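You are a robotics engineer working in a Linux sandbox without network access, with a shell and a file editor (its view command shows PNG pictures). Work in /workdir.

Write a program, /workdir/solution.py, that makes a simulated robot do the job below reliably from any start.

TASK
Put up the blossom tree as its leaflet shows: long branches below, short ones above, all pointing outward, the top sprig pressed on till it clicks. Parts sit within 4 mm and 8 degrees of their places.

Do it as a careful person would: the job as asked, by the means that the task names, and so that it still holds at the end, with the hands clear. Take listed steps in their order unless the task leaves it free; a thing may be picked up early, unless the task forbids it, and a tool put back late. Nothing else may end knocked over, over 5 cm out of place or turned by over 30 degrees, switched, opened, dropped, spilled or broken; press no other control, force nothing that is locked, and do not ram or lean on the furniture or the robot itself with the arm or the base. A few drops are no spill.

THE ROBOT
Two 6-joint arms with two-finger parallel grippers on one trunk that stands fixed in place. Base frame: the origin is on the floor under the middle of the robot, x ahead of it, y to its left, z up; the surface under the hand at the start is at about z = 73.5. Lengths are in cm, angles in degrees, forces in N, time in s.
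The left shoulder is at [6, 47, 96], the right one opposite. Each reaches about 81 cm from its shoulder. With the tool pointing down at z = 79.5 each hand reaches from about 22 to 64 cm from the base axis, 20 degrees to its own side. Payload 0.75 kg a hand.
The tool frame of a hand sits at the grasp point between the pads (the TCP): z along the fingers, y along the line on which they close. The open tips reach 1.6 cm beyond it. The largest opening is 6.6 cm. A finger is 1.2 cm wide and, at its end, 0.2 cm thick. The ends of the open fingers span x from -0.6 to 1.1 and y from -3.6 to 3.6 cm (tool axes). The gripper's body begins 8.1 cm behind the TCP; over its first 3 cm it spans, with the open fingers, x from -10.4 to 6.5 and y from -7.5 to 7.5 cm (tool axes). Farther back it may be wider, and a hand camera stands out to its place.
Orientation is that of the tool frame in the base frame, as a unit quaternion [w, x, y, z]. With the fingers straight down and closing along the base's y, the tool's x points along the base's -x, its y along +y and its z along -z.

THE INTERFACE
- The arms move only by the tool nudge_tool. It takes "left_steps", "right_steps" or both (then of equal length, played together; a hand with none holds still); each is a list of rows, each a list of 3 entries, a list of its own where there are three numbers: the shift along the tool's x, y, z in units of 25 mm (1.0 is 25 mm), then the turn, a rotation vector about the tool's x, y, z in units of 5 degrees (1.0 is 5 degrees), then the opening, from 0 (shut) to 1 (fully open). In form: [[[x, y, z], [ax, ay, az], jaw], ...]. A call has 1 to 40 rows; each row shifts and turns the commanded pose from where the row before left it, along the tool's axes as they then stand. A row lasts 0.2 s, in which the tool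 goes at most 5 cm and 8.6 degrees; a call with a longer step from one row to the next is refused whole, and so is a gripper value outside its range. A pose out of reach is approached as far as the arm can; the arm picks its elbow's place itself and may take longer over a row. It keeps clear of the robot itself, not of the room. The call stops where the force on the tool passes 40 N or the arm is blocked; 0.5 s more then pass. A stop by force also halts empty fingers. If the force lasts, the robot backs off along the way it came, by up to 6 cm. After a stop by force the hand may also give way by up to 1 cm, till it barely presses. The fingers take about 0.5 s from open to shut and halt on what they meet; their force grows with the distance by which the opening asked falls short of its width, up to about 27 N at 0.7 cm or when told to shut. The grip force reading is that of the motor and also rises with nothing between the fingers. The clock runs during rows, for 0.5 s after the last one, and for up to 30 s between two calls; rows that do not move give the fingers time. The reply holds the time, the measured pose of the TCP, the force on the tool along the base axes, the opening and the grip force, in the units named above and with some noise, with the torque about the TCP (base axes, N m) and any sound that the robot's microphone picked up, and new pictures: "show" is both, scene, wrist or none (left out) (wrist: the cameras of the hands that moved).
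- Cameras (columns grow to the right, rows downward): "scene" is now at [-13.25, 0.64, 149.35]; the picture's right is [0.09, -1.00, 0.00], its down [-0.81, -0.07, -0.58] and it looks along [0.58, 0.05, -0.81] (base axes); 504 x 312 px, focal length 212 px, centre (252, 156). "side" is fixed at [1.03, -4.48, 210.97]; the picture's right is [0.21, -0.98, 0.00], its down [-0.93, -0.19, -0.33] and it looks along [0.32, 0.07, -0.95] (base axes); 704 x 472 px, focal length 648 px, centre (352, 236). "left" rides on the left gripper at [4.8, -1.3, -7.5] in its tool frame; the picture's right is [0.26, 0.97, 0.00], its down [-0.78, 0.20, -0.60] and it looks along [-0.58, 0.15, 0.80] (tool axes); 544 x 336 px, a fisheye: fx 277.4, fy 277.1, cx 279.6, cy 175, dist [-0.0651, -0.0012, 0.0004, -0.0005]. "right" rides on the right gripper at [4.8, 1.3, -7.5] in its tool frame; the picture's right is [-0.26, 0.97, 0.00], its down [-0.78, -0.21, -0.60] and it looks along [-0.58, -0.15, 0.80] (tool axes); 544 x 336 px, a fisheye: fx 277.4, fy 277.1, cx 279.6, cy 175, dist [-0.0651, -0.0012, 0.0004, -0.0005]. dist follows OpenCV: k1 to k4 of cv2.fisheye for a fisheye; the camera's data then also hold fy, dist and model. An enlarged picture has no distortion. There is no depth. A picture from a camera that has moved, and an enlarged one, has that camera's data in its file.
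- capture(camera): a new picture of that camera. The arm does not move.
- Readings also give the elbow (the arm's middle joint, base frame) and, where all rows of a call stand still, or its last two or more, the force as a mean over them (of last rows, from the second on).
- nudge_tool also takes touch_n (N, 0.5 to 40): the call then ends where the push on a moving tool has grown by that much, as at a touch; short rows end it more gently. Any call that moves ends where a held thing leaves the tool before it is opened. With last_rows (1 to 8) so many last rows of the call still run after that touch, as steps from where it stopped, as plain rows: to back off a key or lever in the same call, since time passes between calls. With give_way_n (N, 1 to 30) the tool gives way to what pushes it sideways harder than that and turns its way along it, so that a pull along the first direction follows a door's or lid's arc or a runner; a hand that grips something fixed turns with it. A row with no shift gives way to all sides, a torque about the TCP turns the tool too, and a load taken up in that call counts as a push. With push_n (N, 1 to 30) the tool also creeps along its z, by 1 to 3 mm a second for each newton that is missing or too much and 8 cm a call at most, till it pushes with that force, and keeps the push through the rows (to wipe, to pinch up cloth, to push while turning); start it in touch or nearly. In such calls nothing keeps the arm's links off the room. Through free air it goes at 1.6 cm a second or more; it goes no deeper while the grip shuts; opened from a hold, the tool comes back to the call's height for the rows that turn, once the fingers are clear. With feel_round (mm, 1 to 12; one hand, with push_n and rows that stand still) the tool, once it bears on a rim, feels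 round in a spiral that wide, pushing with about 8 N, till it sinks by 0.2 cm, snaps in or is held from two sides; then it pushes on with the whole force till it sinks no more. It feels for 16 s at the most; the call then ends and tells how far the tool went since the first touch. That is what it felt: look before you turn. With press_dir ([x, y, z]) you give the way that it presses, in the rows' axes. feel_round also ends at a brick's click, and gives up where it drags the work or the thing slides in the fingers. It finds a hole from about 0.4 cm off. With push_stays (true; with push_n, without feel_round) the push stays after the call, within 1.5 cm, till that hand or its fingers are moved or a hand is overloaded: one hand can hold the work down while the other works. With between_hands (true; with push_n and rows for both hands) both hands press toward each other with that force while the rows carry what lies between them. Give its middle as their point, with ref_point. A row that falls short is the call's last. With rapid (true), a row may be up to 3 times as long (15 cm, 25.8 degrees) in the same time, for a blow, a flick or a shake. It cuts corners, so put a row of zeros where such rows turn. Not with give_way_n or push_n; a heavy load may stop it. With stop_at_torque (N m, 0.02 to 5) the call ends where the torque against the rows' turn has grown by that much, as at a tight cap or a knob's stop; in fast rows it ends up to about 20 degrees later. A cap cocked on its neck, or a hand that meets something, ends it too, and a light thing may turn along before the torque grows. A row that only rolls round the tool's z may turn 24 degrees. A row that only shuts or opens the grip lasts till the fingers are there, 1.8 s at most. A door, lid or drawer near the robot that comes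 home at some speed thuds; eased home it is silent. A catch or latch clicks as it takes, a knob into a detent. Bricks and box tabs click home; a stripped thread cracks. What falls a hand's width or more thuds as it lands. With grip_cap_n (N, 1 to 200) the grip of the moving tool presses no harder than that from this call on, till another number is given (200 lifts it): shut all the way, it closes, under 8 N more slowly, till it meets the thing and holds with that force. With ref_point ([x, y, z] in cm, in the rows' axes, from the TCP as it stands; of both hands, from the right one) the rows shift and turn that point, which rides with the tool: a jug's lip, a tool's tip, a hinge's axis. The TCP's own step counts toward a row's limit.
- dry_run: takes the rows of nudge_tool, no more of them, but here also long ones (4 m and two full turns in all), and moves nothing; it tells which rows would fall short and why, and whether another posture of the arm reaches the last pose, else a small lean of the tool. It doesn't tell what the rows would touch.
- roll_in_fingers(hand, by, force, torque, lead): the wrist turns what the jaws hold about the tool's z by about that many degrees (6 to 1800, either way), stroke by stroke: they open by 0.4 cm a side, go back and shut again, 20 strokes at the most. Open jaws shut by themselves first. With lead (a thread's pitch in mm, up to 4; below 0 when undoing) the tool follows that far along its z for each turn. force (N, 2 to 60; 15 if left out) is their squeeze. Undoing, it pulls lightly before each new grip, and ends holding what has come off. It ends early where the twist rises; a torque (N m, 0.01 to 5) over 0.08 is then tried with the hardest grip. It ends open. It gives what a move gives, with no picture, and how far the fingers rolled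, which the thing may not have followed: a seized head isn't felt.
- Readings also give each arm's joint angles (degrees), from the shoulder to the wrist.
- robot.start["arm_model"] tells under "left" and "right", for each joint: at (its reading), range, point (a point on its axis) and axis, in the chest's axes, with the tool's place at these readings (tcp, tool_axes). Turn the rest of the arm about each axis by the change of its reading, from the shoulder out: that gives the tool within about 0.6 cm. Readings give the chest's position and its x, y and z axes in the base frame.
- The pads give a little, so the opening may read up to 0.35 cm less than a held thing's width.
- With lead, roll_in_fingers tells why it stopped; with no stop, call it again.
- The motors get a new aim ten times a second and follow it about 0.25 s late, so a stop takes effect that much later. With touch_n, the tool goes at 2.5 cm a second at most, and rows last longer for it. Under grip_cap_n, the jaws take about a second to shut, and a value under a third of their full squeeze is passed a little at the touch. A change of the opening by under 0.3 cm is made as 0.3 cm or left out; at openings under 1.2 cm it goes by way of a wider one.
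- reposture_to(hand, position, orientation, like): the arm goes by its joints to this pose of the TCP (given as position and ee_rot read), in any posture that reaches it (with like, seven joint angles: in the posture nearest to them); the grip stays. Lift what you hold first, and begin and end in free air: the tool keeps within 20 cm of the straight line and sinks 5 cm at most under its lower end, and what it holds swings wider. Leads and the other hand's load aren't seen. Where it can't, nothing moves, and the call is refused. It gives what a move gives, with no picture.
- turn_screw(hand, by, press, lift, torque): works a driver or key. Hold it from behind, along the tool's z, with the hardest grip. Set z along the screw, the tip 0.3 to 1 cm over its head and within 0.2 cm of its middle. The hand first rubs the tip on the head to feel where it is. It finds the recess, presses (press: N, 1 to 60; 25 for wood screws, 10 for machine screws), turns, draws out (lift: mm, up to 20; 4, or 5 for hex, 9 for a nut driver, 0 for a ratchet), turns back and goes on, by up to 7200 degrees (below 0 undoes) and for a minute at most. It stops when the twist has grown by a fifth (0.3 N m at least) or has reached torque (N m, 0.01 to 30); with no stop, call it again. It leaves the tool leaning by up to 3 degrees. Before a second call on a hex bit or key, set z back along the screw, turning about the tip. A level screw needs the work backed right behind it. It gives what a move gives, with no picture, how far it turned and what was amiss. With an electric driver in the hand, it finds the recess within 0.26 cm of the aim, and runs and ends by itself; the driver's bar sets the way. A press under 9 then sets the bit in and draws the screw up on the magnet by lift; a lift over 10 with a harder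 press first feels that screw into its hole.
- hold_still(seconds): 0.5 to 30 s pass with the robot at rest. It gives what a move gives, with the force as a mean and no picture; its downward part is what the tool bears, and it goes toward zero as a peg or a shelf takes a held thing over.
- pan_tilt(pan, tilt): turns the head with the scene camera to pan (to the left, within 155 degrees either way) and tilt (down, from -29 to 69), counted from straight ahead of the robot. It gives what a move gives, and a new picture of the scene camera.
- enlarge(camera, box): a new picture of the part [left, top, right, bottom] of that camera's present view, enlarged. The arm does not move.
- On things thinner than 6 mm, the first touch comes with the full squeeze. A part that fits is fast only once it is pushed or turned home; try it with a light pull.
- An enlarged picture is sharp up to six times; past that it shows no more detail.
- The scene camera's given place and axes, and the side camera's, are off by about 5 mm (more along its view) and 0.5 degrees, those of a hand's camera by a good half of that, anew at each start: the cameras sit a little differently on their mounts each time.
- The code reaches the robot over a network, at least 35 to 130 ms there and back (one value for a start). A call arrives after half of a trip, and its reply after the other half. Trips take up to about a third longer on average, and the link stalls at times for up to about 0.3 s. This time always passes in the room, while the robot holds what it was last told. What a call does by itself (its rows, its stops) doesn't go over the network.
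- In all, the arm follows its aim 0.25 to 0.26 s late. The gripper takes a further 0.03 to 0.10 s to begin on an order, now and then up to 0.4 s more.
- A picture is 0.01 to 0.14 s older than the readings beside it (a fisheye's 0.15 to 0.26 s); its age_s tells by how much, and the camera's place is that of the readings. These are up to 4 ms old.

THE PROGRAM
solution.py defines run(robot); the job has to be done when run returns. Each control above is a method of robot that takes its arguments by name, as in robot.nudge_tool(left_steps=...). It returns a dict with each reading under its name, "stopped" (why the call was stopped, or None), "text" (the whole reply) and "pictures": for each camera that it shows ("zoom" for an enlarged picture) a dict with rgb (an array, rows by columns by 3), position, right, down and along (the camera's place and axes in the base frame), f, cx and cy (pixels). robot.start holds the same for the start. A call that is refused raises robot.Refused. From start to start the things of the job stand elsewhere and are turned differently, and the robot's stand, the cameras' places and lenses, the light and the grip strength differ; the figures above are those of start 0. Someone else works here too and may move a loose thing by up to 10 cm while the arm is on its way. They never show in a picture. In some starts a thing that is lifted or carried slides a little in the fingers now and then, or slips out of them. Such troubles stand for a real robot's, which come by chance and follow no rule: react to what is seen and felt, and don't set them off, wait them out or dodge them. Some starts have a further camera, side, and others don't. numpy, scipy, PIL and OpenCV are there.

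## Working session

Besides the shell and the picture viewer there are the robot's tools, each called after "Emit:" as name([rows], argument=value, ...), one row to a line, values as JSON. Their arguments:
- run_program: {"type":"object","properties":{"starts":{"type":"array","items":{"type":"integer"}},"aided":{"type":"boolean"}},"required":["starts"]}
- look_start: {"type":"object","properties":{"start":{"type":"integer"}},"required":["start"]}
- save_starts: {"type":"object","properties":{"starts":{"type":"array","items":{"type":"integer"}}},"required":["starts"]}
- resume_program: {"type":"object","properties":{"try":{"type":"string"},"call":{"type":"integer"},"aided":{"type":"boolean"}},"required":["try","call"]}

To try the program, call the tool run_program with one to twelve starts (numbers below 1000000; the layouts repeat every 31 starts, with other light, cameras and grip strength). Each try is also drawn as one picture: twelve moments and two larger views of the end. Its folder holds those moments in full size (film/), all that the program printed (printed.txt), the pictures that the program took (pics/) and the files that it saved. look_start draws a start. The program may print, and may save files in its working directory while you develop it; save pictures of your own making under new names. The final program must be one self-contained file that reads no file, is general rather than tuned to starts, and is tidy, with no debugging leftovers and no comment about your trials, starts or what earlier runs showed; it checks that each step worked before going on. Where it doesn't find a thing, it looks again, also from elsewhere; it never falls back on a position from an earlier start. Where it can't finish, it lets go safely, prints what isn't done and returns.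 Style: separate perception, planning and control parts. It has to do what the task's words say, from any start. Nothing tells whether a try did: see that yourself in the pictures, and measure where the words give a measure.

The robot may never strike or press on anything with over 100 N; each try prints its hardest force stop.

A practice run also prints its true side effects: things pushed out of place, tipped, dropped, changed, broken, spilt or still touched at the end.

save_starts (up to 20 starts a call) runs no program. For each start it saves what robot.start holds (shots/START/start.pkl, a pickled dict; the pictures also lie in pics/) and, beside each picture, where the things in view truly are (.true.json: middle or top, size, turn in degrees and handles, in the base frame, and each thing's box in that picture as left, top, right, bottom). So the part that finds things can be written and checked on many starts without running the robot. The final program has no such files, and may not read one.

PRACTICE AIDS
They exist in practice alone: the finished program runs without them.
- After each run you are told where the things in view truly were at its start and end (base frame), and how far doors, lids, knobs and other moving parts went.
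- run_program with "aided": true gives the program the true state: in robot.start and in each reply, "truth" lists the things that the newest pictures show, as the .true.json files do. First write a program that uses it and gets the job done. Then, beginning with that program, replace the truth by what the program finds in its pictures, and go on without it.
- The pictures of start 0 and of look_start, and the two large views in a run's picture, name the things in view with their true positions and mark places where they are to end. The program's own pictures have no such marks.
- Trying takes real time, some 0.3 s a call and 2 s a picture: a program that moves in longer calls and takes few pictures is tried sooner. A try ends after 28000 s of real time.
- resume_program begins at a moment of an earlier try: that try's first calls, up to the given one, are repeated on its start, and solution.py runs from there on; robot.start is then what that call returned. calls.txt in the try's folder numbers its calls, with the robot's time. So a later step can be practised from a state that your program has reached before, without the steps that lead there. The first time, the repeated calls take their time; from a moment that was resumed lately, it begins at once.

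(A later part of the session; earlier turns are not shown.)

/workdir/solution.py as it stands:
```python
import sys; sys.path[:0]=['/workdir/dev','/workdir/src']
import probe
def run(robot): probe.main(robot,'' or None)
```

```bash
cd /workdir && ls && wc -l src/*.py && cat dev/build.py && cat dev/use.sh && ls runs | tail -20
```

```text
dev
pics
runs
shots
solution.py
src
start0
   118 src/a_math.py
    68 src/b_arm.py
   120 src/c_shapes.py
   138 src/d_models.py
    86 src/e_kit.py
   253 src/f_vision.py
   279 src/g_world.py
   132 src/h_motion.py
   106 src/i_grasps.py
   316 src/j_eyes.py
   165 src/k_control.py
   330 src/l_plan.py
   368 src/m_skills.py
   221 src/n_job.py
  2700 total
# concatenates src/*.py into the self-contained solution.py
import re,sys,glob,os
HEAD='''"""Puts up the blossom tree: the trunk into the pot, four long branches, three short ones, and the sprig till it clicks.

Perception fits models of the kit to the cameras' pictures, and keeps the things' poses and the arms' errors in one filter.
Planning chooses grasps, hand-overs, seats and free ways. Control drives the soft arms and checks every step by sight.
Lengths are in cm. A pose is a 4x4 matrix in the base frame unless said otherwise.
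"""
'''
ORDER=[('a_math','Geometry'),('b_arm','The arms\' kinematics'),('c_shapes','Rough shapes'),('d_models','Perception: models of things'),('e_kit','Perception: the kit'),
       ('f_vision','Perception: fitting models to pictures'),('g_world','Perception: what is known of the room'),('j_eyes','Perception: finding and following the things'),
       ('h_motion','Planning: free ways'),('i_grasps','Planning: grasps'),('l_plan','Planning: what to do next, and how'),
       ('k_control','Control: the arms'),('m_skills','Control: moves and skills'),('n_job','The job')]
imports,parts=[],[]
for name,title in ORDER:
    body=[]
    for line in open(f'/workdir/src/{name}.py').read().splitlines():
        if re.match(r'from [a-z]_\w+ import \*',line): continue
        if re.match(r'(from \S+ )?import ',line):
            if line not in imports: imports.append(line)
            continue
        body.append(line)
    parts.append(f"# {'-'*118}\n# {title}\n# {'-'*118}\n\n"+'\n'.join(body).strip('\n')+'\n')
third=lambda l: bool(re.search('numpy|cv2|scipy',l))
key=lambda l: l.split()[1]
text=HEAD+'\n'.join(sorted([l for l in imports if not third(l)],key=key))+'\n\n'+'\n'.join(sorted([l for l in imports if third(l)],key=key))+'\n\n\n'+'\n\n'.join(parts)
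out=sys.argv[1] if len(sys.argv)>1 else '/workdir/solution.py'
open(out,'w').write(text); compile(text,out,'exec'); print(out,len(text.splitlines()),'lines')
#!/bin/bash
# solution.py := instrumented development version; optional checkpoint to resume from
cat > /workdir/solution.py <<EOT
import sys; sys.path[:0]=['/workdir/dev','/workdir/src']
import probe
def run(robot): probe.main(robot,'$1' or None)
EOT
025_start2
025_start3
025_start5
025_start8
026_start11
026_start12
026_start14
026_start15
026_start16
026_start34
026_start39
026_start9
027_start10
027_start17
027_start18
027_start31
027_start43
027_start47
027_start6
027_start7
```

```bash
cd /workdir && cat src/i_grasps.py && cat src/e_kit.py
```

```text
from h_motion import *

PLAY, BACK = 1.3, 4.5
ROUND, SQUARE, ACROSS = range(0, 180, 15), (0, 90), (0,)
ANY_LEAN, SIDEWAYS = range(0, 360, 15), [*range(45, 136, 15), *range(225, 316, 15)]


def padded(opening):
    """Balls that fill a hand, with a margin that grows from the fingertips to its body."""
    balls = gripper(opening).balls.copy()
    balls[:, 3] += np.clip(-0.07 * balls[:, 2], 0, 0.5)
    return balls


class Grasp(NamedTuple):
    """A way to hold a thing; a rough one, by the blossoms, only serves to fetch it from a tight spot."""
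    tool: np.ndarray
    width: float
    point: np.ndarray
    site: int = 0
    cost: float = 0.0
    rough: bool = False


def own_gap(model, grasp):
    """How far a part stays from the hand that comes up to it and shuts, where it is not to be touched."""
    part = carry(inv(grasp.tool), model.shape.balls)
    coming = np.concatenate([part + [0, 0, back, 0] for back in (0, 1.5, 3)])
    gap = (gripper(grasp.width + PLAY).distance(coming[:, :3]) - coming[:, 3]).min()
    return gap if grasp.rough or gap < 0 else min(gap, (gripper(grasp.width + 0.5).distance(part[:, :3]) - part[:, 3]).min() + 0.25)


def firm_grasps(sites):
    """Each site has a point, an axis, a width, the closing line's azimuths, the hand's leans, the fingertips' depths and a drawback."""
    for site, (point, axis, width, azimuths, leans, depths, drawback) in enumerate(sites):
        for azimuth, lean, depth in grid(azimuths, leans, depths):
            G = frame(point, axis, [1, 0.01, 0.01]) @ turn(2, azimuth) @ turn(1, lean) @ shift(z=depth - 1.6)
            yield Grasp(G, width, np.array(point, float), site, drawback + 0.8 * (depths[0] - depth))


def crown_grasps(model):
    """Grasps on the blossoms in which both fingers meet them well inside their pads, and nearly opposite each other."""
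    balls = np.array(BLOSSOMS.get(model.name, []))
    for turns, depth in ((T, depth) for T in all_turns()[::4] for depth in (1.2, 2.4) if len(balls)):
        G = pose(turns[:3, :3], model.heart) @ shift(z=depth - 1.6)
        x, y, z, radius = carry(inv(G), balls).T
        inside = np.minimum(1.6 - z, 0.6 + 0.35 * (1.6 - z) - np.abs(x))
        extents = [side * y + np.sqrt(np.maximum(radius ** 2 - np.minimum(inside, 0) ** 2, 0)) - 9 * (inside < -radius) for side in (1, -1)]
        (i, j), (upper, lower) = np.argmax(extents, 1), np.max(extents, 1)
        skew = np.hypot(x[i] - x[j], z[i] - z[j]) / max(upper + lower, 0.1)
        if min(inside[i], inside[j]) > 0.35 and skew < 0.3 and upper + lower < FULL_OPENING - 0.5:
            G = G @ shift(y=(upper - lower) / 2)
            yield Grasp(G, FULL_OPENING - PLAY, apply(G, [0, 0, 1.6 - depth]), -1, 9 + 25 * skew - 4 * min(inside[i], inside[j], 1), True)


def blindness(model, tool):
    """How much of a part its own blossoms hide from the camera of the hand that comes up to it."""
    eye = apply(tool @ shift(z=-BACK), camera_mount("left")[:3, 3] * [1, 0, 1])
    return 1 - in_sight([(Shape(blossoms(model.name)), np.eye(4))], eye, np.array(LANDMARKS[model.name])).mean() if model is not TRUNK else 0


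class Grasps:
    """All the ways to hold one kind of part: as a list, the firm ones first, and each of their fields as an array."""

    def __init__(self, model, sites):
        self.each = []
        for grasp in (*firm_grasps(sites), *crown_grasps(model)):
            gap = own_gap(model, grasp)
            for tool in (grasp.tool, grasp.tool @ turn(2, 180)) if gap > 0.1 else ():
                self.each.append(grasp._replace(tool=tool, cost=grasp.cost + 2 * max(0.45 - gap, 0) + 2 * blindness(model, tool) ** 2))
        self.tool, self.width, self.point, self.site, self.cost, self.rough = (np.array(column) for column in zip(*self.each))
        self.firm = (~self.rough).sum()

    def apart_from(self, point):
        """Which firm grasps hold the part elsewhere."""
        return np.linalg.norm(self.point[:self.firm] - point, axis=1) > 1.2

    def beside(self, G, width, wanted):
        """Drawback of each wanted firm grasp while another hand holds the part with G; infinite where the hands would meet."""
        cost, other = np.full(self.firm, np.inf), [(gripper(width + 0.6 * PLAY), G)]
        wanted = np.flatnonzero(wanted & (self.tool[:self.firm, :3, 2] @ G[:3, 2] < 0.6))
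        for own in np.unique(self.width[wanted]):
            rows = wanted[self.width[wanted] == own]
            gap = clearance(other, carry(self.tool[rows], padded(own + PLAY)), 1.0)
            cost[rows] = np.where(gap > 0.3, 2.5 * (1 - gap) ** 2, np.inf)
        return cost

    @cached_property
    def pairs(self):
        """The same for every two firm grasps."""
        later = np.arange(self.firm) > np.arange(self.firm)[:, None]
        cost = np.array([self.beside(grasp.tool, grasp.width, self.apart_from(grasp.point) & own) for grasp, own in zip(self.each, later)], np.float32)
        return np.minimum(cost, cost.T)


@lru_cache(maxsize=None)
def grasps_for(model):
    peg = ([0, 0, -1.3], UP, 0.8, SQUARE, ANY_LEAN, (0.6,), 0.3)
    knob = ([0, 0, 1.3], UP, 1.4, ACROSS, ANY_LEAN, (0.8, 0.4), 0.0)
    sites = {"long": [knob, peg, ([1.7, 0, 1.73], [1, 0, 0.09], 1.04, ROUND, ANY_LEAN, (0.6,), 0.7),
                      ([3.0, 0, 1.94], [1, 0, 0.33], 0.97, ROUND, ANY_LEAN, (0.55,), 1.2)],
             "short": [knob, peg, ([1.65, 0, 1.9], [1, 0, 0.45], 1.0, ROUND, ANY_LEAN, (0.6, 0.35), 0.9)],
             "sprig": [([0, 0, 1.45], UP, CAP_WIDTH, ROUND, SIDEWAYS, (0.85, 0.55), 0.0)],
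             "trunk": [([0, 0, 14.6], UP, 2.15, ROUND, ANY_LEAN, (0.9,), 0.0), ([0, 0, 1.3], UP, 1.6, SQUARE, ANY_LEAN, (0.9,), 1.0)]
             + [(apply(T, [0, 0, -1]), UP, 1.46, (45, 135), ANY_LEAN, (0.8,), 1.5) for T in SOCKETS[:4]]}
    return Grasps(model, sites[model.name])
from d_models import *

TABLE_TOP, BOARD_TOP, BOARD_HALF = 73.5, 74.4, (31.0, 27.5)
TRUNK_PEG, BRANCH_PEG, TRUNK_TOP, PIN_TOP = 2.87, 2.0, 15.5, 16.7
MOSS_TOP, CAP_WIDTH = 4.97, 2.1
SOCKETS = [turn(2, angle) @ shift(radius, 0, top) for angle, radius, top in
           [(45, 5, 8.3), (135, 5, 7.5), (225, 5, 8.5), (315, 5, 7.7), (0, 2.9, 12.7), (110, 2.9, 13.5), (-110, 2.9, 13.1)]]
HOLDERS = ([(-25.6 + 9.2 * k, 14.5, 1.52, 2.2) for k in range(4)] + [(-24.7 + 8.5 * k, -15.5, 1.52, 2.2) for k in range(3)]
           + [(-23.55, 0, 2.27, 2.9)])
STANDS = upright([(x, y, height, yaw) for x, y, _, height in HOLDERS[:-1] for yaw in (0, 90, 180, 270)])
BLOSSOMS = {
    "long": [(5.7, 0.4, 4.3, 1.0), (5.7, 0.0, 3.6, 1.2), (6.3, 0.8, 5.5, 1.1), (6.4, 0.5, 2.9, 1.1), (6.5, 0.1, 3.9, 1.7), (7.3, -1.3, 4.6, 1.2),
             (7.4, 1.2, 4.0, 1.3), (7.9, 2.2, 4.5, 0.8), (8.4, -0.2, 4.1, 1.2), (8.4, -2.1, 5.7, 0.8), (8.5, 1.2, 3.5, 0.6), (10.3, -0.5, 4.1, 0.8)],
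    "short": [(3.6, -1.0, 3.5, 0.8), (3.7, 0.3, 4.5, 1.2), (3.9, 0.7, 5.6, 1.0), (4.2, -0.3, 3.5, 1.1), (4.4, 0.7, 3.5, 1.0), (4.8, -1.5, 4.2, 0.8),
              (5.3, -1.4, 3.8, 0.6), (6.1, 1.1, 3.6, 0.6)],
    "sprig": [(-1.6, 0.0, 5.2, 1.0), (-0.4, -0.3, 5.8, 0.8), (0.1, -0.4, 6.6, 0.7), (0.1, 0.5, 6.5, 0.6), (0.1, 0.2, 4.8, 1.1), (1.9, -0.1, 5.3, 0.9)]}


def blossoms(name):
    return [ball(b[:3], b[3], "bloom") for b in BLOSSOMS[name]]


def pot_model():
    solids = [Solid([square(5.85, 0), square(5.85, 5.39)], "glaze"), Hollow(5.4, 5.399, 5.39 - MOSS_TOP, "moss", shift(z=5.39)),
              Hollow(0.945, 0.82, 0.14, "hole", shift(z=MOSS_TOP))]
    pieces = [block([0, 0, 2.2], [5.85, 5.85, 2.2], 0.1, "glaze"), block([0, 0, MOSS_TOP - 0.5], [5.4, 5.4, 0.5], 0.1, "moss")]
    pieces += [block(spin(2, a) @ [5.6, 0, 4.7], [0.25, 5.85, 0.7], 0.1, "glaze", spin(2, a)) for a in np.arange(4) * np.pi / 2]
    return Model("pot", solids, pieces, "moss", 0.5)


def trunk_model():
    solids = [Solid([square(0.595, 0), square(0.8, 0.42), square(0.8, TRUNK_PEG)], "peg"),
              Solid([circle(2.3, TRUNK_PEG, 20), circle(2.18, 3.07, 20)], "bark", joined=(1,)),
              Solid([circle(2.1, 3.1), circle(1.5, 4.7)], "bark", traced=False), Solid([circle(1.5, 4.7), circle(1.17, 12)], "bark", traced=False),
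              Solid([circle(1.17, 12, 20), circle(1.045, TRUNK_TOP, 20)], "bark", joined=(0,)),
              Solid([circle(0.4, TRUNK_TOP), circle(0.4, 16.38), circle(0.285, PIN_TOP)], "peg", creases=False)]
    pieces = [block([0, 0, 1.45], [0.8, 0.8, 1.45], 0.15, "peg"), rod([0, 0, 4.4], [0, 0, 7], 1.5, "bark"), rod([0, 0, 7], [0, 0, 11], 1.3, "bark"),
              rod([0, 0, 11], [0, 0, 14.4], 1.1, "bark"), rod([0, 0, 15.5], [0, 0, 16.3], 0.4, "peg")]
    pieces += [block([0, 0, 14.9], [0.85, 0.85, 0.6], 0.45, "bark", spin(2, a)) for a in (0, np.pi / 4)]
    pieces += [rod([0, 0, 3.5], end, 0.55, "bark") for end in circle(1.8, 3.4, 8)]
    for T in SOCKETS:
        root, elbow = np.r_[1.2 * unit(T[:2, 3]), T[2, 3] - 4.0], apply(T, [-0.2, 0, -2.8])
        solids += [Solid([square(0.728, -2.1), square(0.728, 0)], "socket", at=T), Hollow(0.533, 0.415, 0.12, "hole", T),
                   Solid([square(0.728, -2.5), square(0.728, -2.11)], "bark", traced=False, at=T)] + limb([root, elbow], [0.65, 0.55], traced=False)
        pieces += [block(apply(T, [0, 0, -1.1]), [0.73, 0.73, 1.1], 0.1, "socket", T[:3, :3]), rod(root, elbow, 0.62, "bark")]
    return Model("trunk", solids, pieces, "socket", 0.4)


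def branch_model(name, bend, end):
    path = [[0.2, 0, 1.61], [bend, 0, 1.81], [end, 0, 2.6]]
    bevel = [(0, 0.295), (0.04, 0.155), (0.155, 0.04), (0.31, 0)]
    rings = bevel + [(2.2 - z, inset) for z, inset in bevel[::-1]]
    solids = [Solid([square(0.28, -BRANCH_PEG), square(0.402, 0.25 - BRANCH_PEG), square(0.402, 0)], "peg"),
              Solid([square(0.7 - inset, z, 0.311 - inset) for z, inset in rings], "bark", creases=False)] + limb(path, [0.536, 0.49, 0.39])
    pieces = [block([0, 0, -0.95], [0.4, 0.4, 1.05], 0.2, "peg"), block([0, 0, 1.1], [0.7, 0.7, 1.1], 0.3, "bark"),
              rod(path[0], path[1], 0.52, "bark"), rod(path[1], path[2], 0.45, "bark")]
    return Model(name, solids, pieces + blossoms(name), "bloom")


def sprig_model():
    solids = [Solid([circle(1.047, 0, 24), circle(1.047, 2.2, 24), circle(0.42, 3.0, 24)], "bark")]
    pieces = [rod([0, 0, 1.05], [0, 0, 1.8], 1.05, "bark"), rod([0, 0, 2.6], [0, 0, 3.6], 0.4, "bark")]
    pieces += [rod(end * [-1, -1, 1], end, 0.4, "bark") for end in circle(0.65, 0.4, 8)[:4]]
    return Model("sprig", solids, pieces + blossoms("sprig"), "bloom")


def board_model():
    solids = [Solid([square(1, z) * [*BOARD_HALF, 1] for z in (TABLE_TOP - BOARD_TOP, 0)], "board", creases=False)]
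    solids += [Solid([square(half, 0), square(half, height)], "holder", at=shift(x, y)) for x, y, half, height in HOLDERS]
    return Model("board", solids, [block([0, 0, -2], [*BOARD_HALF, 2], 0, "board")])


POT, TRUNK, SPRIG, BOARD = pot_model(), trunk_model(), sprig_model(), board_model()
LONG, SHORT = branch_model("long", 2.6, 5.0), branch_model("short", 1.48, 2.75)
BLOCKS = Shape([block([x, y, height / 2], [half, half, height / 2]) for x, y, half, height in HOLDERS])
LEAFLET = Shape([block([14.6, 0, 13], [1.2, 22, 14.5], 0.5, R=spin(1, np.radians(15))), block([24, 0, 13], [7, 22, 14], 0.5)])
PRINTED_BLOSSOMS = Shape([block([15.6, 0, 15.5], [0.7, 20.5, 12], 0.5, R=spin(1, np.radians(15)))])
PLACES = [(LONG, T) for T in SOCKETS[:4]] + [(SHORT, T) for T in SOCKETS[4:]] + [(SPRIG, shift(z=TRUNK_TOP))]
TRUNK_SEATS = [turn(2, 90 * k) @ shift(z=2.27) for k in range(4)]
DEPTH = {"trunk": MOSS_TOP - TRUNK_SEATS[0][2, 3], "long": BRANCH_PEG, "short": BRANCH_PEG, "sprig": PIN_TOP - TRUNK_TOP}
TIPS = {"trunk": [0, 0, 0], "long": [0, 0, -BRANCH_PEG], "short": [0, 0, -BRANCH_PEG], "sprig": [0, 0, 0]}
LANDMARKS = {"long": [[0, 0, -1.5], [0, 0, -0.5], [0, 0, 0.6], [0, 0, 1.6], [1.7, 0, 1.7], [3.2, 0, 2.0]],
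             "short": [[0, 0, -1.5], [0, 0, -0.5], [0, 0, 0.6], [0, 0, 1.6], [1.6, 0, 1.8]],
             "sprig": [[0, 0, 0.2], [0, 0, 1.2], [0, 0, 2.2]],
             "trunk": [[0, 0, 1.0], [0, 0, 16]] + [T[:3, 3] for T in SOCKETS],
             "pot": np.r_[square(5.6, 5.6), [[0, 0, 5.2]]]}
```

```bash
cd /workdir && cat src/m_skills.py
```

```text
from l_plan import *

PARKED = {hand: inverse(hand, frame([30, 46 * SIDE[hand], 110], [0.2, 0, -1], [-1, 0, 0]))[0] for hand in HANDS}
IN_HAND, SLID = spread(0.1, 1.5), spread([0.6, 0.6, 0.05], [0.3, 0.3, 3])
PRESS_FORCES = (5, 9, 13, 17, 21, 25, 29)


def grip_force(model, grasp):
    """Blossoms, and the sprig's thin cap, are held lightly."""
    return LIGHT_GRIP if grasp.rough or model is SPRIG else FULL_GRIP


class Moves:
    """Moves the arms through the room, and the hands' cameras to where they see."""

    def __init__(self, robot):
        self.room = Room()
        self.robot = Link(robot, self.room)
        self.arms = {hand: Arm(self.robot, self.room, hand) for hand in HANDS}
        self.eyes, self.planner = Eyes(self.robot, self.room), Planner(self.room)

    def reach(self, hand, opening=0.0):
        room, load, bounds = self.room, self.room.load(hand), None
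        span, A = room.belief.span(("joints", hand)), np.zeros((6, len(room.belief.cov)))
        A[:, span] = jacobian(hand, room.posture(hand), room.tool(hand)[:3, 3])
        margin = np.clip(2 * room.belief.doubt(A)[0] - 1.5, 0, 3)
        if load:
            middle, edge = apply(room.belief.value[load], [load.model.shape.middle]), room.place(room.board)[0, 3] - BOARD_HALF[0]
            load, bounds = carry(room.belief.value[load], load.model.shape.balls), lambda T: apply(T, middle)[..., 0, 0] - edge + SAFE_GAP
        return Reach(hand, room.obstacles(hand), max(opening, room.openings[hand]), load, bounds, margin)

    def in_the_way(self, hand, postures):
        """Whether the other arm stands too near to these postures."""
        room, load = self.room, self.room.load(hand)
        load = load and carry(room.belief.value[load], load.model.shape.balls)
        return Reach(hand, room.limbs([OTHER[hand]]), FULL_OPENING, load).gap(np.array(postures), 5.0).min() < 3

    def route(self, hand, q, opening=0.0):
        arm = self.arms[hand]
        if arm.adrift:
            arm.anchor()
        return self.reach(hand, opening).route(arm.q, q)

    def run(self, hand, path, rest=1):
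        """Follow a route; an arm that stalls on the way, as it may with a straight wrist, sets out anew."""
        arm, loaded, goal = self.arms[hand], self.room.load(hand), path[-1]
        for _ in range(3):
            arm.follow(path, 0.7 if loaded else 1.0, rest, corners=True)
            self.room.belief.loosen(("joints", hand), np.full(6, np.radians(0.05) * min(travel(path[0], goal) / 30, 1)))
            if self.emptied(hand):
                raise Setback(f"the {loaded.model.name} has slipped out of the {hand} hand")
            if apart(arm.tool, forward(hand, goal))[0] < 2 and np.abs(arm.q - goal).max() < 0.3:
                return
            arm.adrift = True
            if abs(arm.q[4]) > 0.1 or not (path := self.route(hand, goal, arm.asked)):
                break
        raise Setback(f"the {hand} arm did not get where it was sent")

    def emptied(self, hand):
        return self.room.load(hand) and self.room.openings[hand] < 0.25

    def go(self, hand, q, opening=0.0, also=()):
        """Bring an arm to a posture; the other one is parked first if it stands in the way of it, or of the postures to come."""
        idle = not self.room.load(OTHER[hand])
        path = None if idle and self.in_the_way(hand, [q, *also]) else self.route(hand, q, opening)
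        if path is None and idle:
            self.park(OTHER[hand])
            path = self.route(hand, q, opening)
        if path is None:
            raise Setback(f"the {hand} arm finds no free way")
        self.run(hand, path)

    def park(self, hand):
        if travel(self.arms[hand].q, PARKED[hand]) > 5:
            path = self.route(hand, PARKED[hand])
            if path is None:
                raise Setback(f"the {hand} arm finds no way back")
            self.run(hand, path)

    def swing_aside(self):
        """Raise both hands from where they start, and swing them out of the view."""
        for hand, arm in self.arms.items():
            arm.anchor()
            raised = nearest_posture(hand, shift(z=max(0, 108 - arm.tool[2, 3])) @ arm.tool, arm.q)
            arm.follow([arm.q, raised, PARKED[hand]], corners=True)

    def retreat(self, hand):
        """Take a hand straight out of a tight spot: upward with a load, else the way its fingers point."""
        arm, load = self.arms[hand], self.room.load(hand)
        if not load and arm.asked == 0:
            arm.grip(self.room.openings[hand] + PLAY)
        reach = self.reach(hand)
        if reach.gap(arm.q) < 0.8:
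            goals = [shift(z=LIFT) @ arm.tool, shift(z=LIFT / 2) @ arm.tool @ shift(z=-BACK / 2), arm.tool @ shift(z=-BACK)]
            paths = [line(hand, arm.q, goal) for goal in goals]
            gains = [reach.gap(path[1:]).mean() - 9 * (not in_range(path[-1], 2)) for path in paths] + np.eye(3)[0 if load else 2] * 0.3
            if gains.max() > reach.gap(arm.q):
                arm.follow(paths[gains.argmax()], free=False)

    def face(self, hand, points, used, **options):
        """Bring a hand's camera to where it sees the points from a new side, which is added to those used."""
        room, arm = self.room, self.arms[hand]
        reach = self.reach(hand, FULL_OPENING)
        for q in reach.viewpoints(arm.q, points, room.obstacles(hand), used, **options):
            path = self.route(hand, q, FULL_OPENING)
            if path:
                arm.asked = FULL_OPENING if reach.gap(arm.q) > 1 else arm.asked
                self.run(hand, path, rest=2)
                used.append(unit(self.eyes.eye(hand)[:3, 3] - points.mean(0)))
                return True
        return False

    def marks(self, body):
        return apply(self.room.place(body), LANDMARKS[body.model.name])

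    def shoot(self, cameras, centre, radius):
        return [view for camera in cameras for view in self.eyes.shoot(camera, centre, radius)]

    def picture(self, cameras, body):
        shape = body.model.shape
        return self.shoot(cameras, self.room.middle(body), 0.5 * (shape.high - shape.low).max() + 2.5)


class Skills(Moves):
    """Picks parts up, passes them from hand to hand, lays them down, and sets them in."""

    def fetch(self, hand, body, grasp, q, gently=False):
        """Go to a posture a little way off a thing, come up to it under the camera's eye, and shut the fingers on it."""
        room, arm, pads = self.room, self.arms[hand], apply(inv(grasp.tool), grasp.point)
        arm.asked = grasp.width + PLAY
        self.go(hand, q, arm.asked, [nearest_posture(hand, room.place(body) @ grasp.tool, q)])
        views = self.picture([hand] + [body.hand] * bool(body.hand), body)
        if not self.eyes.track(views, {body: spread(0.2, 1.5)}) and max(self.eyes.presence(views, body, paint) for paint in (None, "bloom")) < 0.5:
            raise Setback(f"the {body.model.name} is not where it was")
        goal = room.place(body) @ grasp.tool
        far, angle = apart(arm.tool, goal @ shift(z=-BACK), pads)
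        if far > 1.5 or angle > 12:
            raise Setback(f"the {body.model.name} has moved")
        arm.slide(goal @ shift(z=-2.4))
        arm.settle(goal @ shift(z=-2.4), -goal[:3, 2], pads, 0.2)
        arm.slide(goal, free=False, slack=0.8)
        held = arm.grip(0, LIGHT_GRIP if gently else grip_force(body.model, grasp))
        if not (0.4 < held if grasp.rough else 0.45 * grasp.width < held < grasp.width + (0.25 if gently else 0.6)):
            self.let_go(hand, grasp)
            raise Setback(f"the fingers missed the {body.model.name}")
        if not body.hand:
            room.belief.value[body] = pose(p=-arm.tool[:3, 1] * apply(inv(arm.tool) @ room.place(body), grasp.point)[1]) @ room.place(body)
        room.belief.hand_to(body, hand, room.joints)
        room.belief.loosen(body, spread(0.3, 8) if grasp.rough else spread(0.15, 4), grasp.point)
        body.grasp, body.failures = grasp, 0

    def let_go(self, hand, grasp):
        arm = self.arms[hand]
        if body := self.room.load(hand):
            self.room.belief.hand_to(body, None, self.room.joints)
        arm.grip(grasp.width + PLAY)
        arm.slide(arm.tool @ shift(z=-BACK), 1.0, free=False, slack=2.0)

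    def squeeze(self, body):
        self.arms[body.hand].grip(0, grip_force(body.model, body.grasp))

    def draw_out(self, body):
        """Ease a lightly held peg out of its hole; held off its axis it would wedge, so then it is rocked on the way."""
        room, hand, name = self.room, body.hand, body.model.name
        arm, start, axis = self.arms[hand], room.place(body), unit(np.cross(UP, body.grasp.point)) * (norm(body.grasp.point[:2]) > 0.5)
        sway = 0.25 * norm(axis) * unit((arm.tool[:3, 3] - SHOULDER[hand]) * [1, 1, 0])
        try:
            for heights in np.linspace(0, DEPTH[name] + 1.4, 121 if axis.any() else 11)[1:].reshape(5, -1):
                phases = 2 * np.pi * np.linspace(0, 1, len(heights) + 1)[1:]
                rocked = [moved(np.eye(4), np.r_[height * UP, axis * np.radians(2 + 3 * np.sin(2 * phase))], TIPS[name] + UP)
                          for height, phase in zip(heights, phases)]
                tools = [pose(p=sway * np.sin(3 * phase)) @ start @ T @ inv(room.belief.value[body]) for T, phase in zip(rocked, phases)]
                arm.glide(along(hand, arm.q, tools), tools[-1], 1.3, free=False)
            self.squeeze(body)
            self.measure(body)
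            if room.plugged(body):
                raise Setback(f"the {name} sticks in its hole")
        except Setback:
            if room.plugged(body):
                arm.relax()
                body.sure = False
                self.let_go(hand, body.grasp)
            raise

    def pick_up(self, pick):
        arm, body, plugged = self.arms[pick.hand], pick.body, self.room.plugged(pick.body)
        self.planner.misses.append(self.room.middle(body))
        body.sure = False
        self.fetch(pick.hand, body, pick.grasp, pick.posture, gently=plugged)
        if plugged:
            self.draw_out(body)
        else:
            arm.slide(shift(z=LIFT) @ arm.tool, 0.8, rest=2, free=False, slack=1.5)
            self.measure(body)
        self.planner.misses.pop()

    def measure(self, body):
        """Learn how a part lies in the hand: with that hand's camera, and with the other's if that is not enough."""
        hand, used = body.hand, []
        for attempt in range(4):
            if self.emptied(hand):
                break
            helped = attempt > 0 and self.face(OTHER[hand], self.marks(body), used, rise=(0, 80))
            if attempt > 0 and not helped:
                self.go(hand, self.planner.waiting_place(body))
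            body.sure = self.eyes.track(self.picture([OTHER[hand]] * helped + [hand, "scene"], body), {body: IN_HAND})
            if body.sure:
                return
        raise Setback(f"the {body.model.name} can't be made out in the hand")

    def hand_over(self, body, grasp, offered, poised):
        giver, taker, given = body.hand, OTHER[body.hand], body.grasp
        self.go(giver, offered)
        self.fetch(taker, body, grasp, nearest_posture(taker, self.room.place(body) @ grasp.tool @ shift(z=-BACK), poised))
        body.sure = False
        self.let_go(giver, given)
        if not self.eyes.track(self.picture([giver, taker, "scene"], body), {body: 2 * IN_HAND}):
            self.measure(body)
        body.sure = True

    def lay_down(self, body):
        room, hand = self.room, body.hand
        self.go(hand, self.planner.resting_place(body))
        self.eyes.track(self.picture([hand, "scene"], body), {body: IN_HAND})
        arm, fingers = self.arms[hand], carry(room.tool(hand), gripper(body.grasp.width + PLAY).balls)
        drop = min(room.floor_gap(body.model, room.place(body)[None])[0], (fingers[:, 2] - fingers[:, 3]).min() - BOARD_TOP)
        arm.slide(shift(z=-drop) @ arm.tool, free=False, slack=LIFT)
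        body.sure = False
        self.let_go(hand, body.grasp)

    def slide_tree(self, pick, move):
        """Slide the pot over the board, holding it by the trunk; the soft arm trails, and is led on by as much."""
        room, arm = self.room, self.arms[pick.hand]
        seat, height = inv(room.place(room.pot)) @ room.place(room.trunk), room.place(room.pot)[2, 3]
        self.fetch(pick.hand, room.trunk, pick.grasp, pick.posture)
        try:
            goal = move @ arm.tool
            arm.slide(goal, 0.4, free=False, slack=4.0)
            arm.slide(pose(p=(goal - arm.tool)[:3, 3] * [0.8, 0.8, 0]) @ goal, 0.4, free=False, slack=6.0)
        finally:
            arm.relax()
            self.let_go(pick.hand, pick.grasp)
            pot = room.place(room.trunk) @ inv(seat)
            room.belief.put(room.pot, upright([[*pot[:2, 3], height, yaw_of(pot)]])[0], SLID)
            room.belief.tie(room.trunk, room.pot, seat, STANDING)
        if not self.eyes.track(self.picture([pick.hand, "scene"], room.trunk), dict.fromkeys([room.trunk, room.pot], STANDING)):
            raise Setback("the tree is not where it was slid to")

    def over(self, body, seat, height):
        """The tool pose that holds a part at that height over its seat."""
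        return self.room.place(self.room.host(body.model)) @ seat @ shift(z=height) @ inv(self.room.belief.value[body])

    def offset(self, body, seat):
        """Where a part's tip is, from where it will be once the part is seated."""
        tip = TIPS[body.model.name]
        return apply(inv(self.room.place(self.room.host(body.model)) @ seat) @ self.room.place(body), tip) - tip

    def mouth(self, body, seat):
        return apply(self.room.place(self.room.host(body.model)) @ seat, TIPS[body.model.name]) + DEPTH[body.model.name] * UP

    def compare(self, body, seat):
        """Look at a part and its seat together, with all cameras; True if both were seen."""
        views = self.shoot([*HANDS, "scene"], self.mouth(body, seat) + UP, 10 if body.model is TRUNK else 6.5)
        if body.hand is None:
            return self.eyes.track_in_seat(views, body, seat)
        return self.eyes.track(views, {body: IN_HAND, self.room.host(body.model): STANDING})

    def attend(self, watcher, body, seat):
        """Move a hand's camera about until a part and its seat are seen together."""
        mouth = self.mouth(body, seat)
        points, used = mouth + np.outer([-0.8, 0.2, 1.2, 2.2, 3.2][body.model is TRUNK:], UP), [unit(self.eyes.eye(OTHER[watcher])[:3, 3] - mouth)]
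        for _ in range(3):
            self.face(watcher, points, used, distance=(14, 22), rise=(10, 50))
            if self.compare(body, seat):
                return
        raise Setback(f"the {body.model.name} and its seat can't be made out together")

    def enter(self, body, seat):
        """From over its seat, lower a part's tip into the mouth; True if it went in."""
        arm, depth = self.arms[body.hand], DEPTH[body.model.name]
        high = self.over(body, seat, depth + 0.7)
        far, angle = apart(arm.tool, high)
        if far > 2.5 or angle > 12:
            raise Setback(f"the {body.model.name} or its seat has moved")
        arm.slide(high, 0.4, slack=2.0)
        if not self.compare(body, seat):
            self.attend(OTHER[body.hand], body, seat)
        low = self.over(body, seat, depth + 0.3)
        arm.slide(low, 0.4, slack=2.0)
        arm.settle(low, UP, apply(self.room.belief.value[body], TIPS[body.model.name]), 0.07)
        arm.slide(self.over(body, seat, depth - 0.7), 0.3, rest=2, free=False, slack=2.0)
        self.compare(body, seat)
        return self.inside(body, seat, 0.3, 0.35)

    def inside(self, body, seat, deep, wide):
        """Whether a part's tip is that deep under the mouth of its seat, and within that distance of its axis."""
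        offset = self.offset(body, seat)
        return offset[2] < DEPTH[body.model.name] - deep and norm(offset[:2]) < wide

    def push_home(self, body, seat):
        for height in (-0.15, -0.4, -0.7):
            self.arms[body.hand].slide(self.over(body, seat, height), 0.3, rest=2, free=False, slack=3.0)
            if self.offset(body, seat)[2] < 0.2:
                return
            self.compare(body, seat)

    def press(self, body, seat):
        """Press the sprig down, harder step by step and keeping it straight, till it clicks."""
        arm, goal, lean = self.arms[body.hand], self.over(body, seat, 0), np.zeros(6)
        tip = self.room.place(body)[:3, 3]
        for force in PRESS_FORCES:
            sunk = -self.offset(body, seat)[2]
            if self.room.clicked or sunk > 0.7:
                break
            if force > LIGHT_GRIP:
                arm.grip(0, 1.2 * force)
            straight = nearest_posture(body.hand, shift(z=-sunk) @ goal, arm.q)
            lean += 0.7 * (straight - arm.q)
            arm.follow([arm.q, straight + lean], rest=3, free=False, force=(tip, -force * UP))
        arm.relax((tip, -2 * UP))

    def fix(self, body, seat):
        """Bring a part that has entered its seat home, let go of it, and see that it sits."""
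        room, hand = self.room, body.hand
        try:
            self.push_home(body, seat)
            if body.model is SPRIG and self.inside(body, seat, 0.6, 0.4):
                self.press(body, seat)
        finally:
            if self.inside(body, seat, 0.6, 0.8):
                body.sure, body.failures = False, 0
                self.let_go(hand, body.grasp)
        if body.hand:
            raise Setback(f"the {body.model.name} does not go down")
        if not self.compare(body, seat):
            self.attend(OTHER[hand], body, seat)
        body.sure = True
        room.book()
        if room.lodging(body):
            raise Setback(f"the {body.model.name} is not home yet")

    def revisit(self, body, watcher):
        """See whether, and how deep, a part sits in the seat where it was last."""
        try:
            self.attend(watcher, body, self.room.lodging(body).seat)
        except Setback:
            body.failures += 1
            if body.failures > 2:
                self.room.forget(body)
            raise
        body.sure = True
        self.room.book()

    def push_in(self, pick):
        """Grip a part that stands out of its seat, and bring it home."""
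        seat = self.room.lodging(pick.body).seat
        pick.body.sure = False
        self.fetch(pick.hand, pick.body, pick.grasp, pick.posture)
        self.fix(pick.body, seat)

    def insert(self, body, seat, q):
        """Set a part into its seat, while the other hand's camera looks on."""
        self.go(body.hand, q, also=[nearest_posture(body.hand, self.over(body, seat, 0), q)])
        self.attend(OTHER[body.hand], body, seat)
        self.room.clicked = False
        if not any(self.enter(body, seat) for _ in range(4)):
            raise Setback(f"the {body.model.name} does not go in")
        self.fix(body, seat)
```

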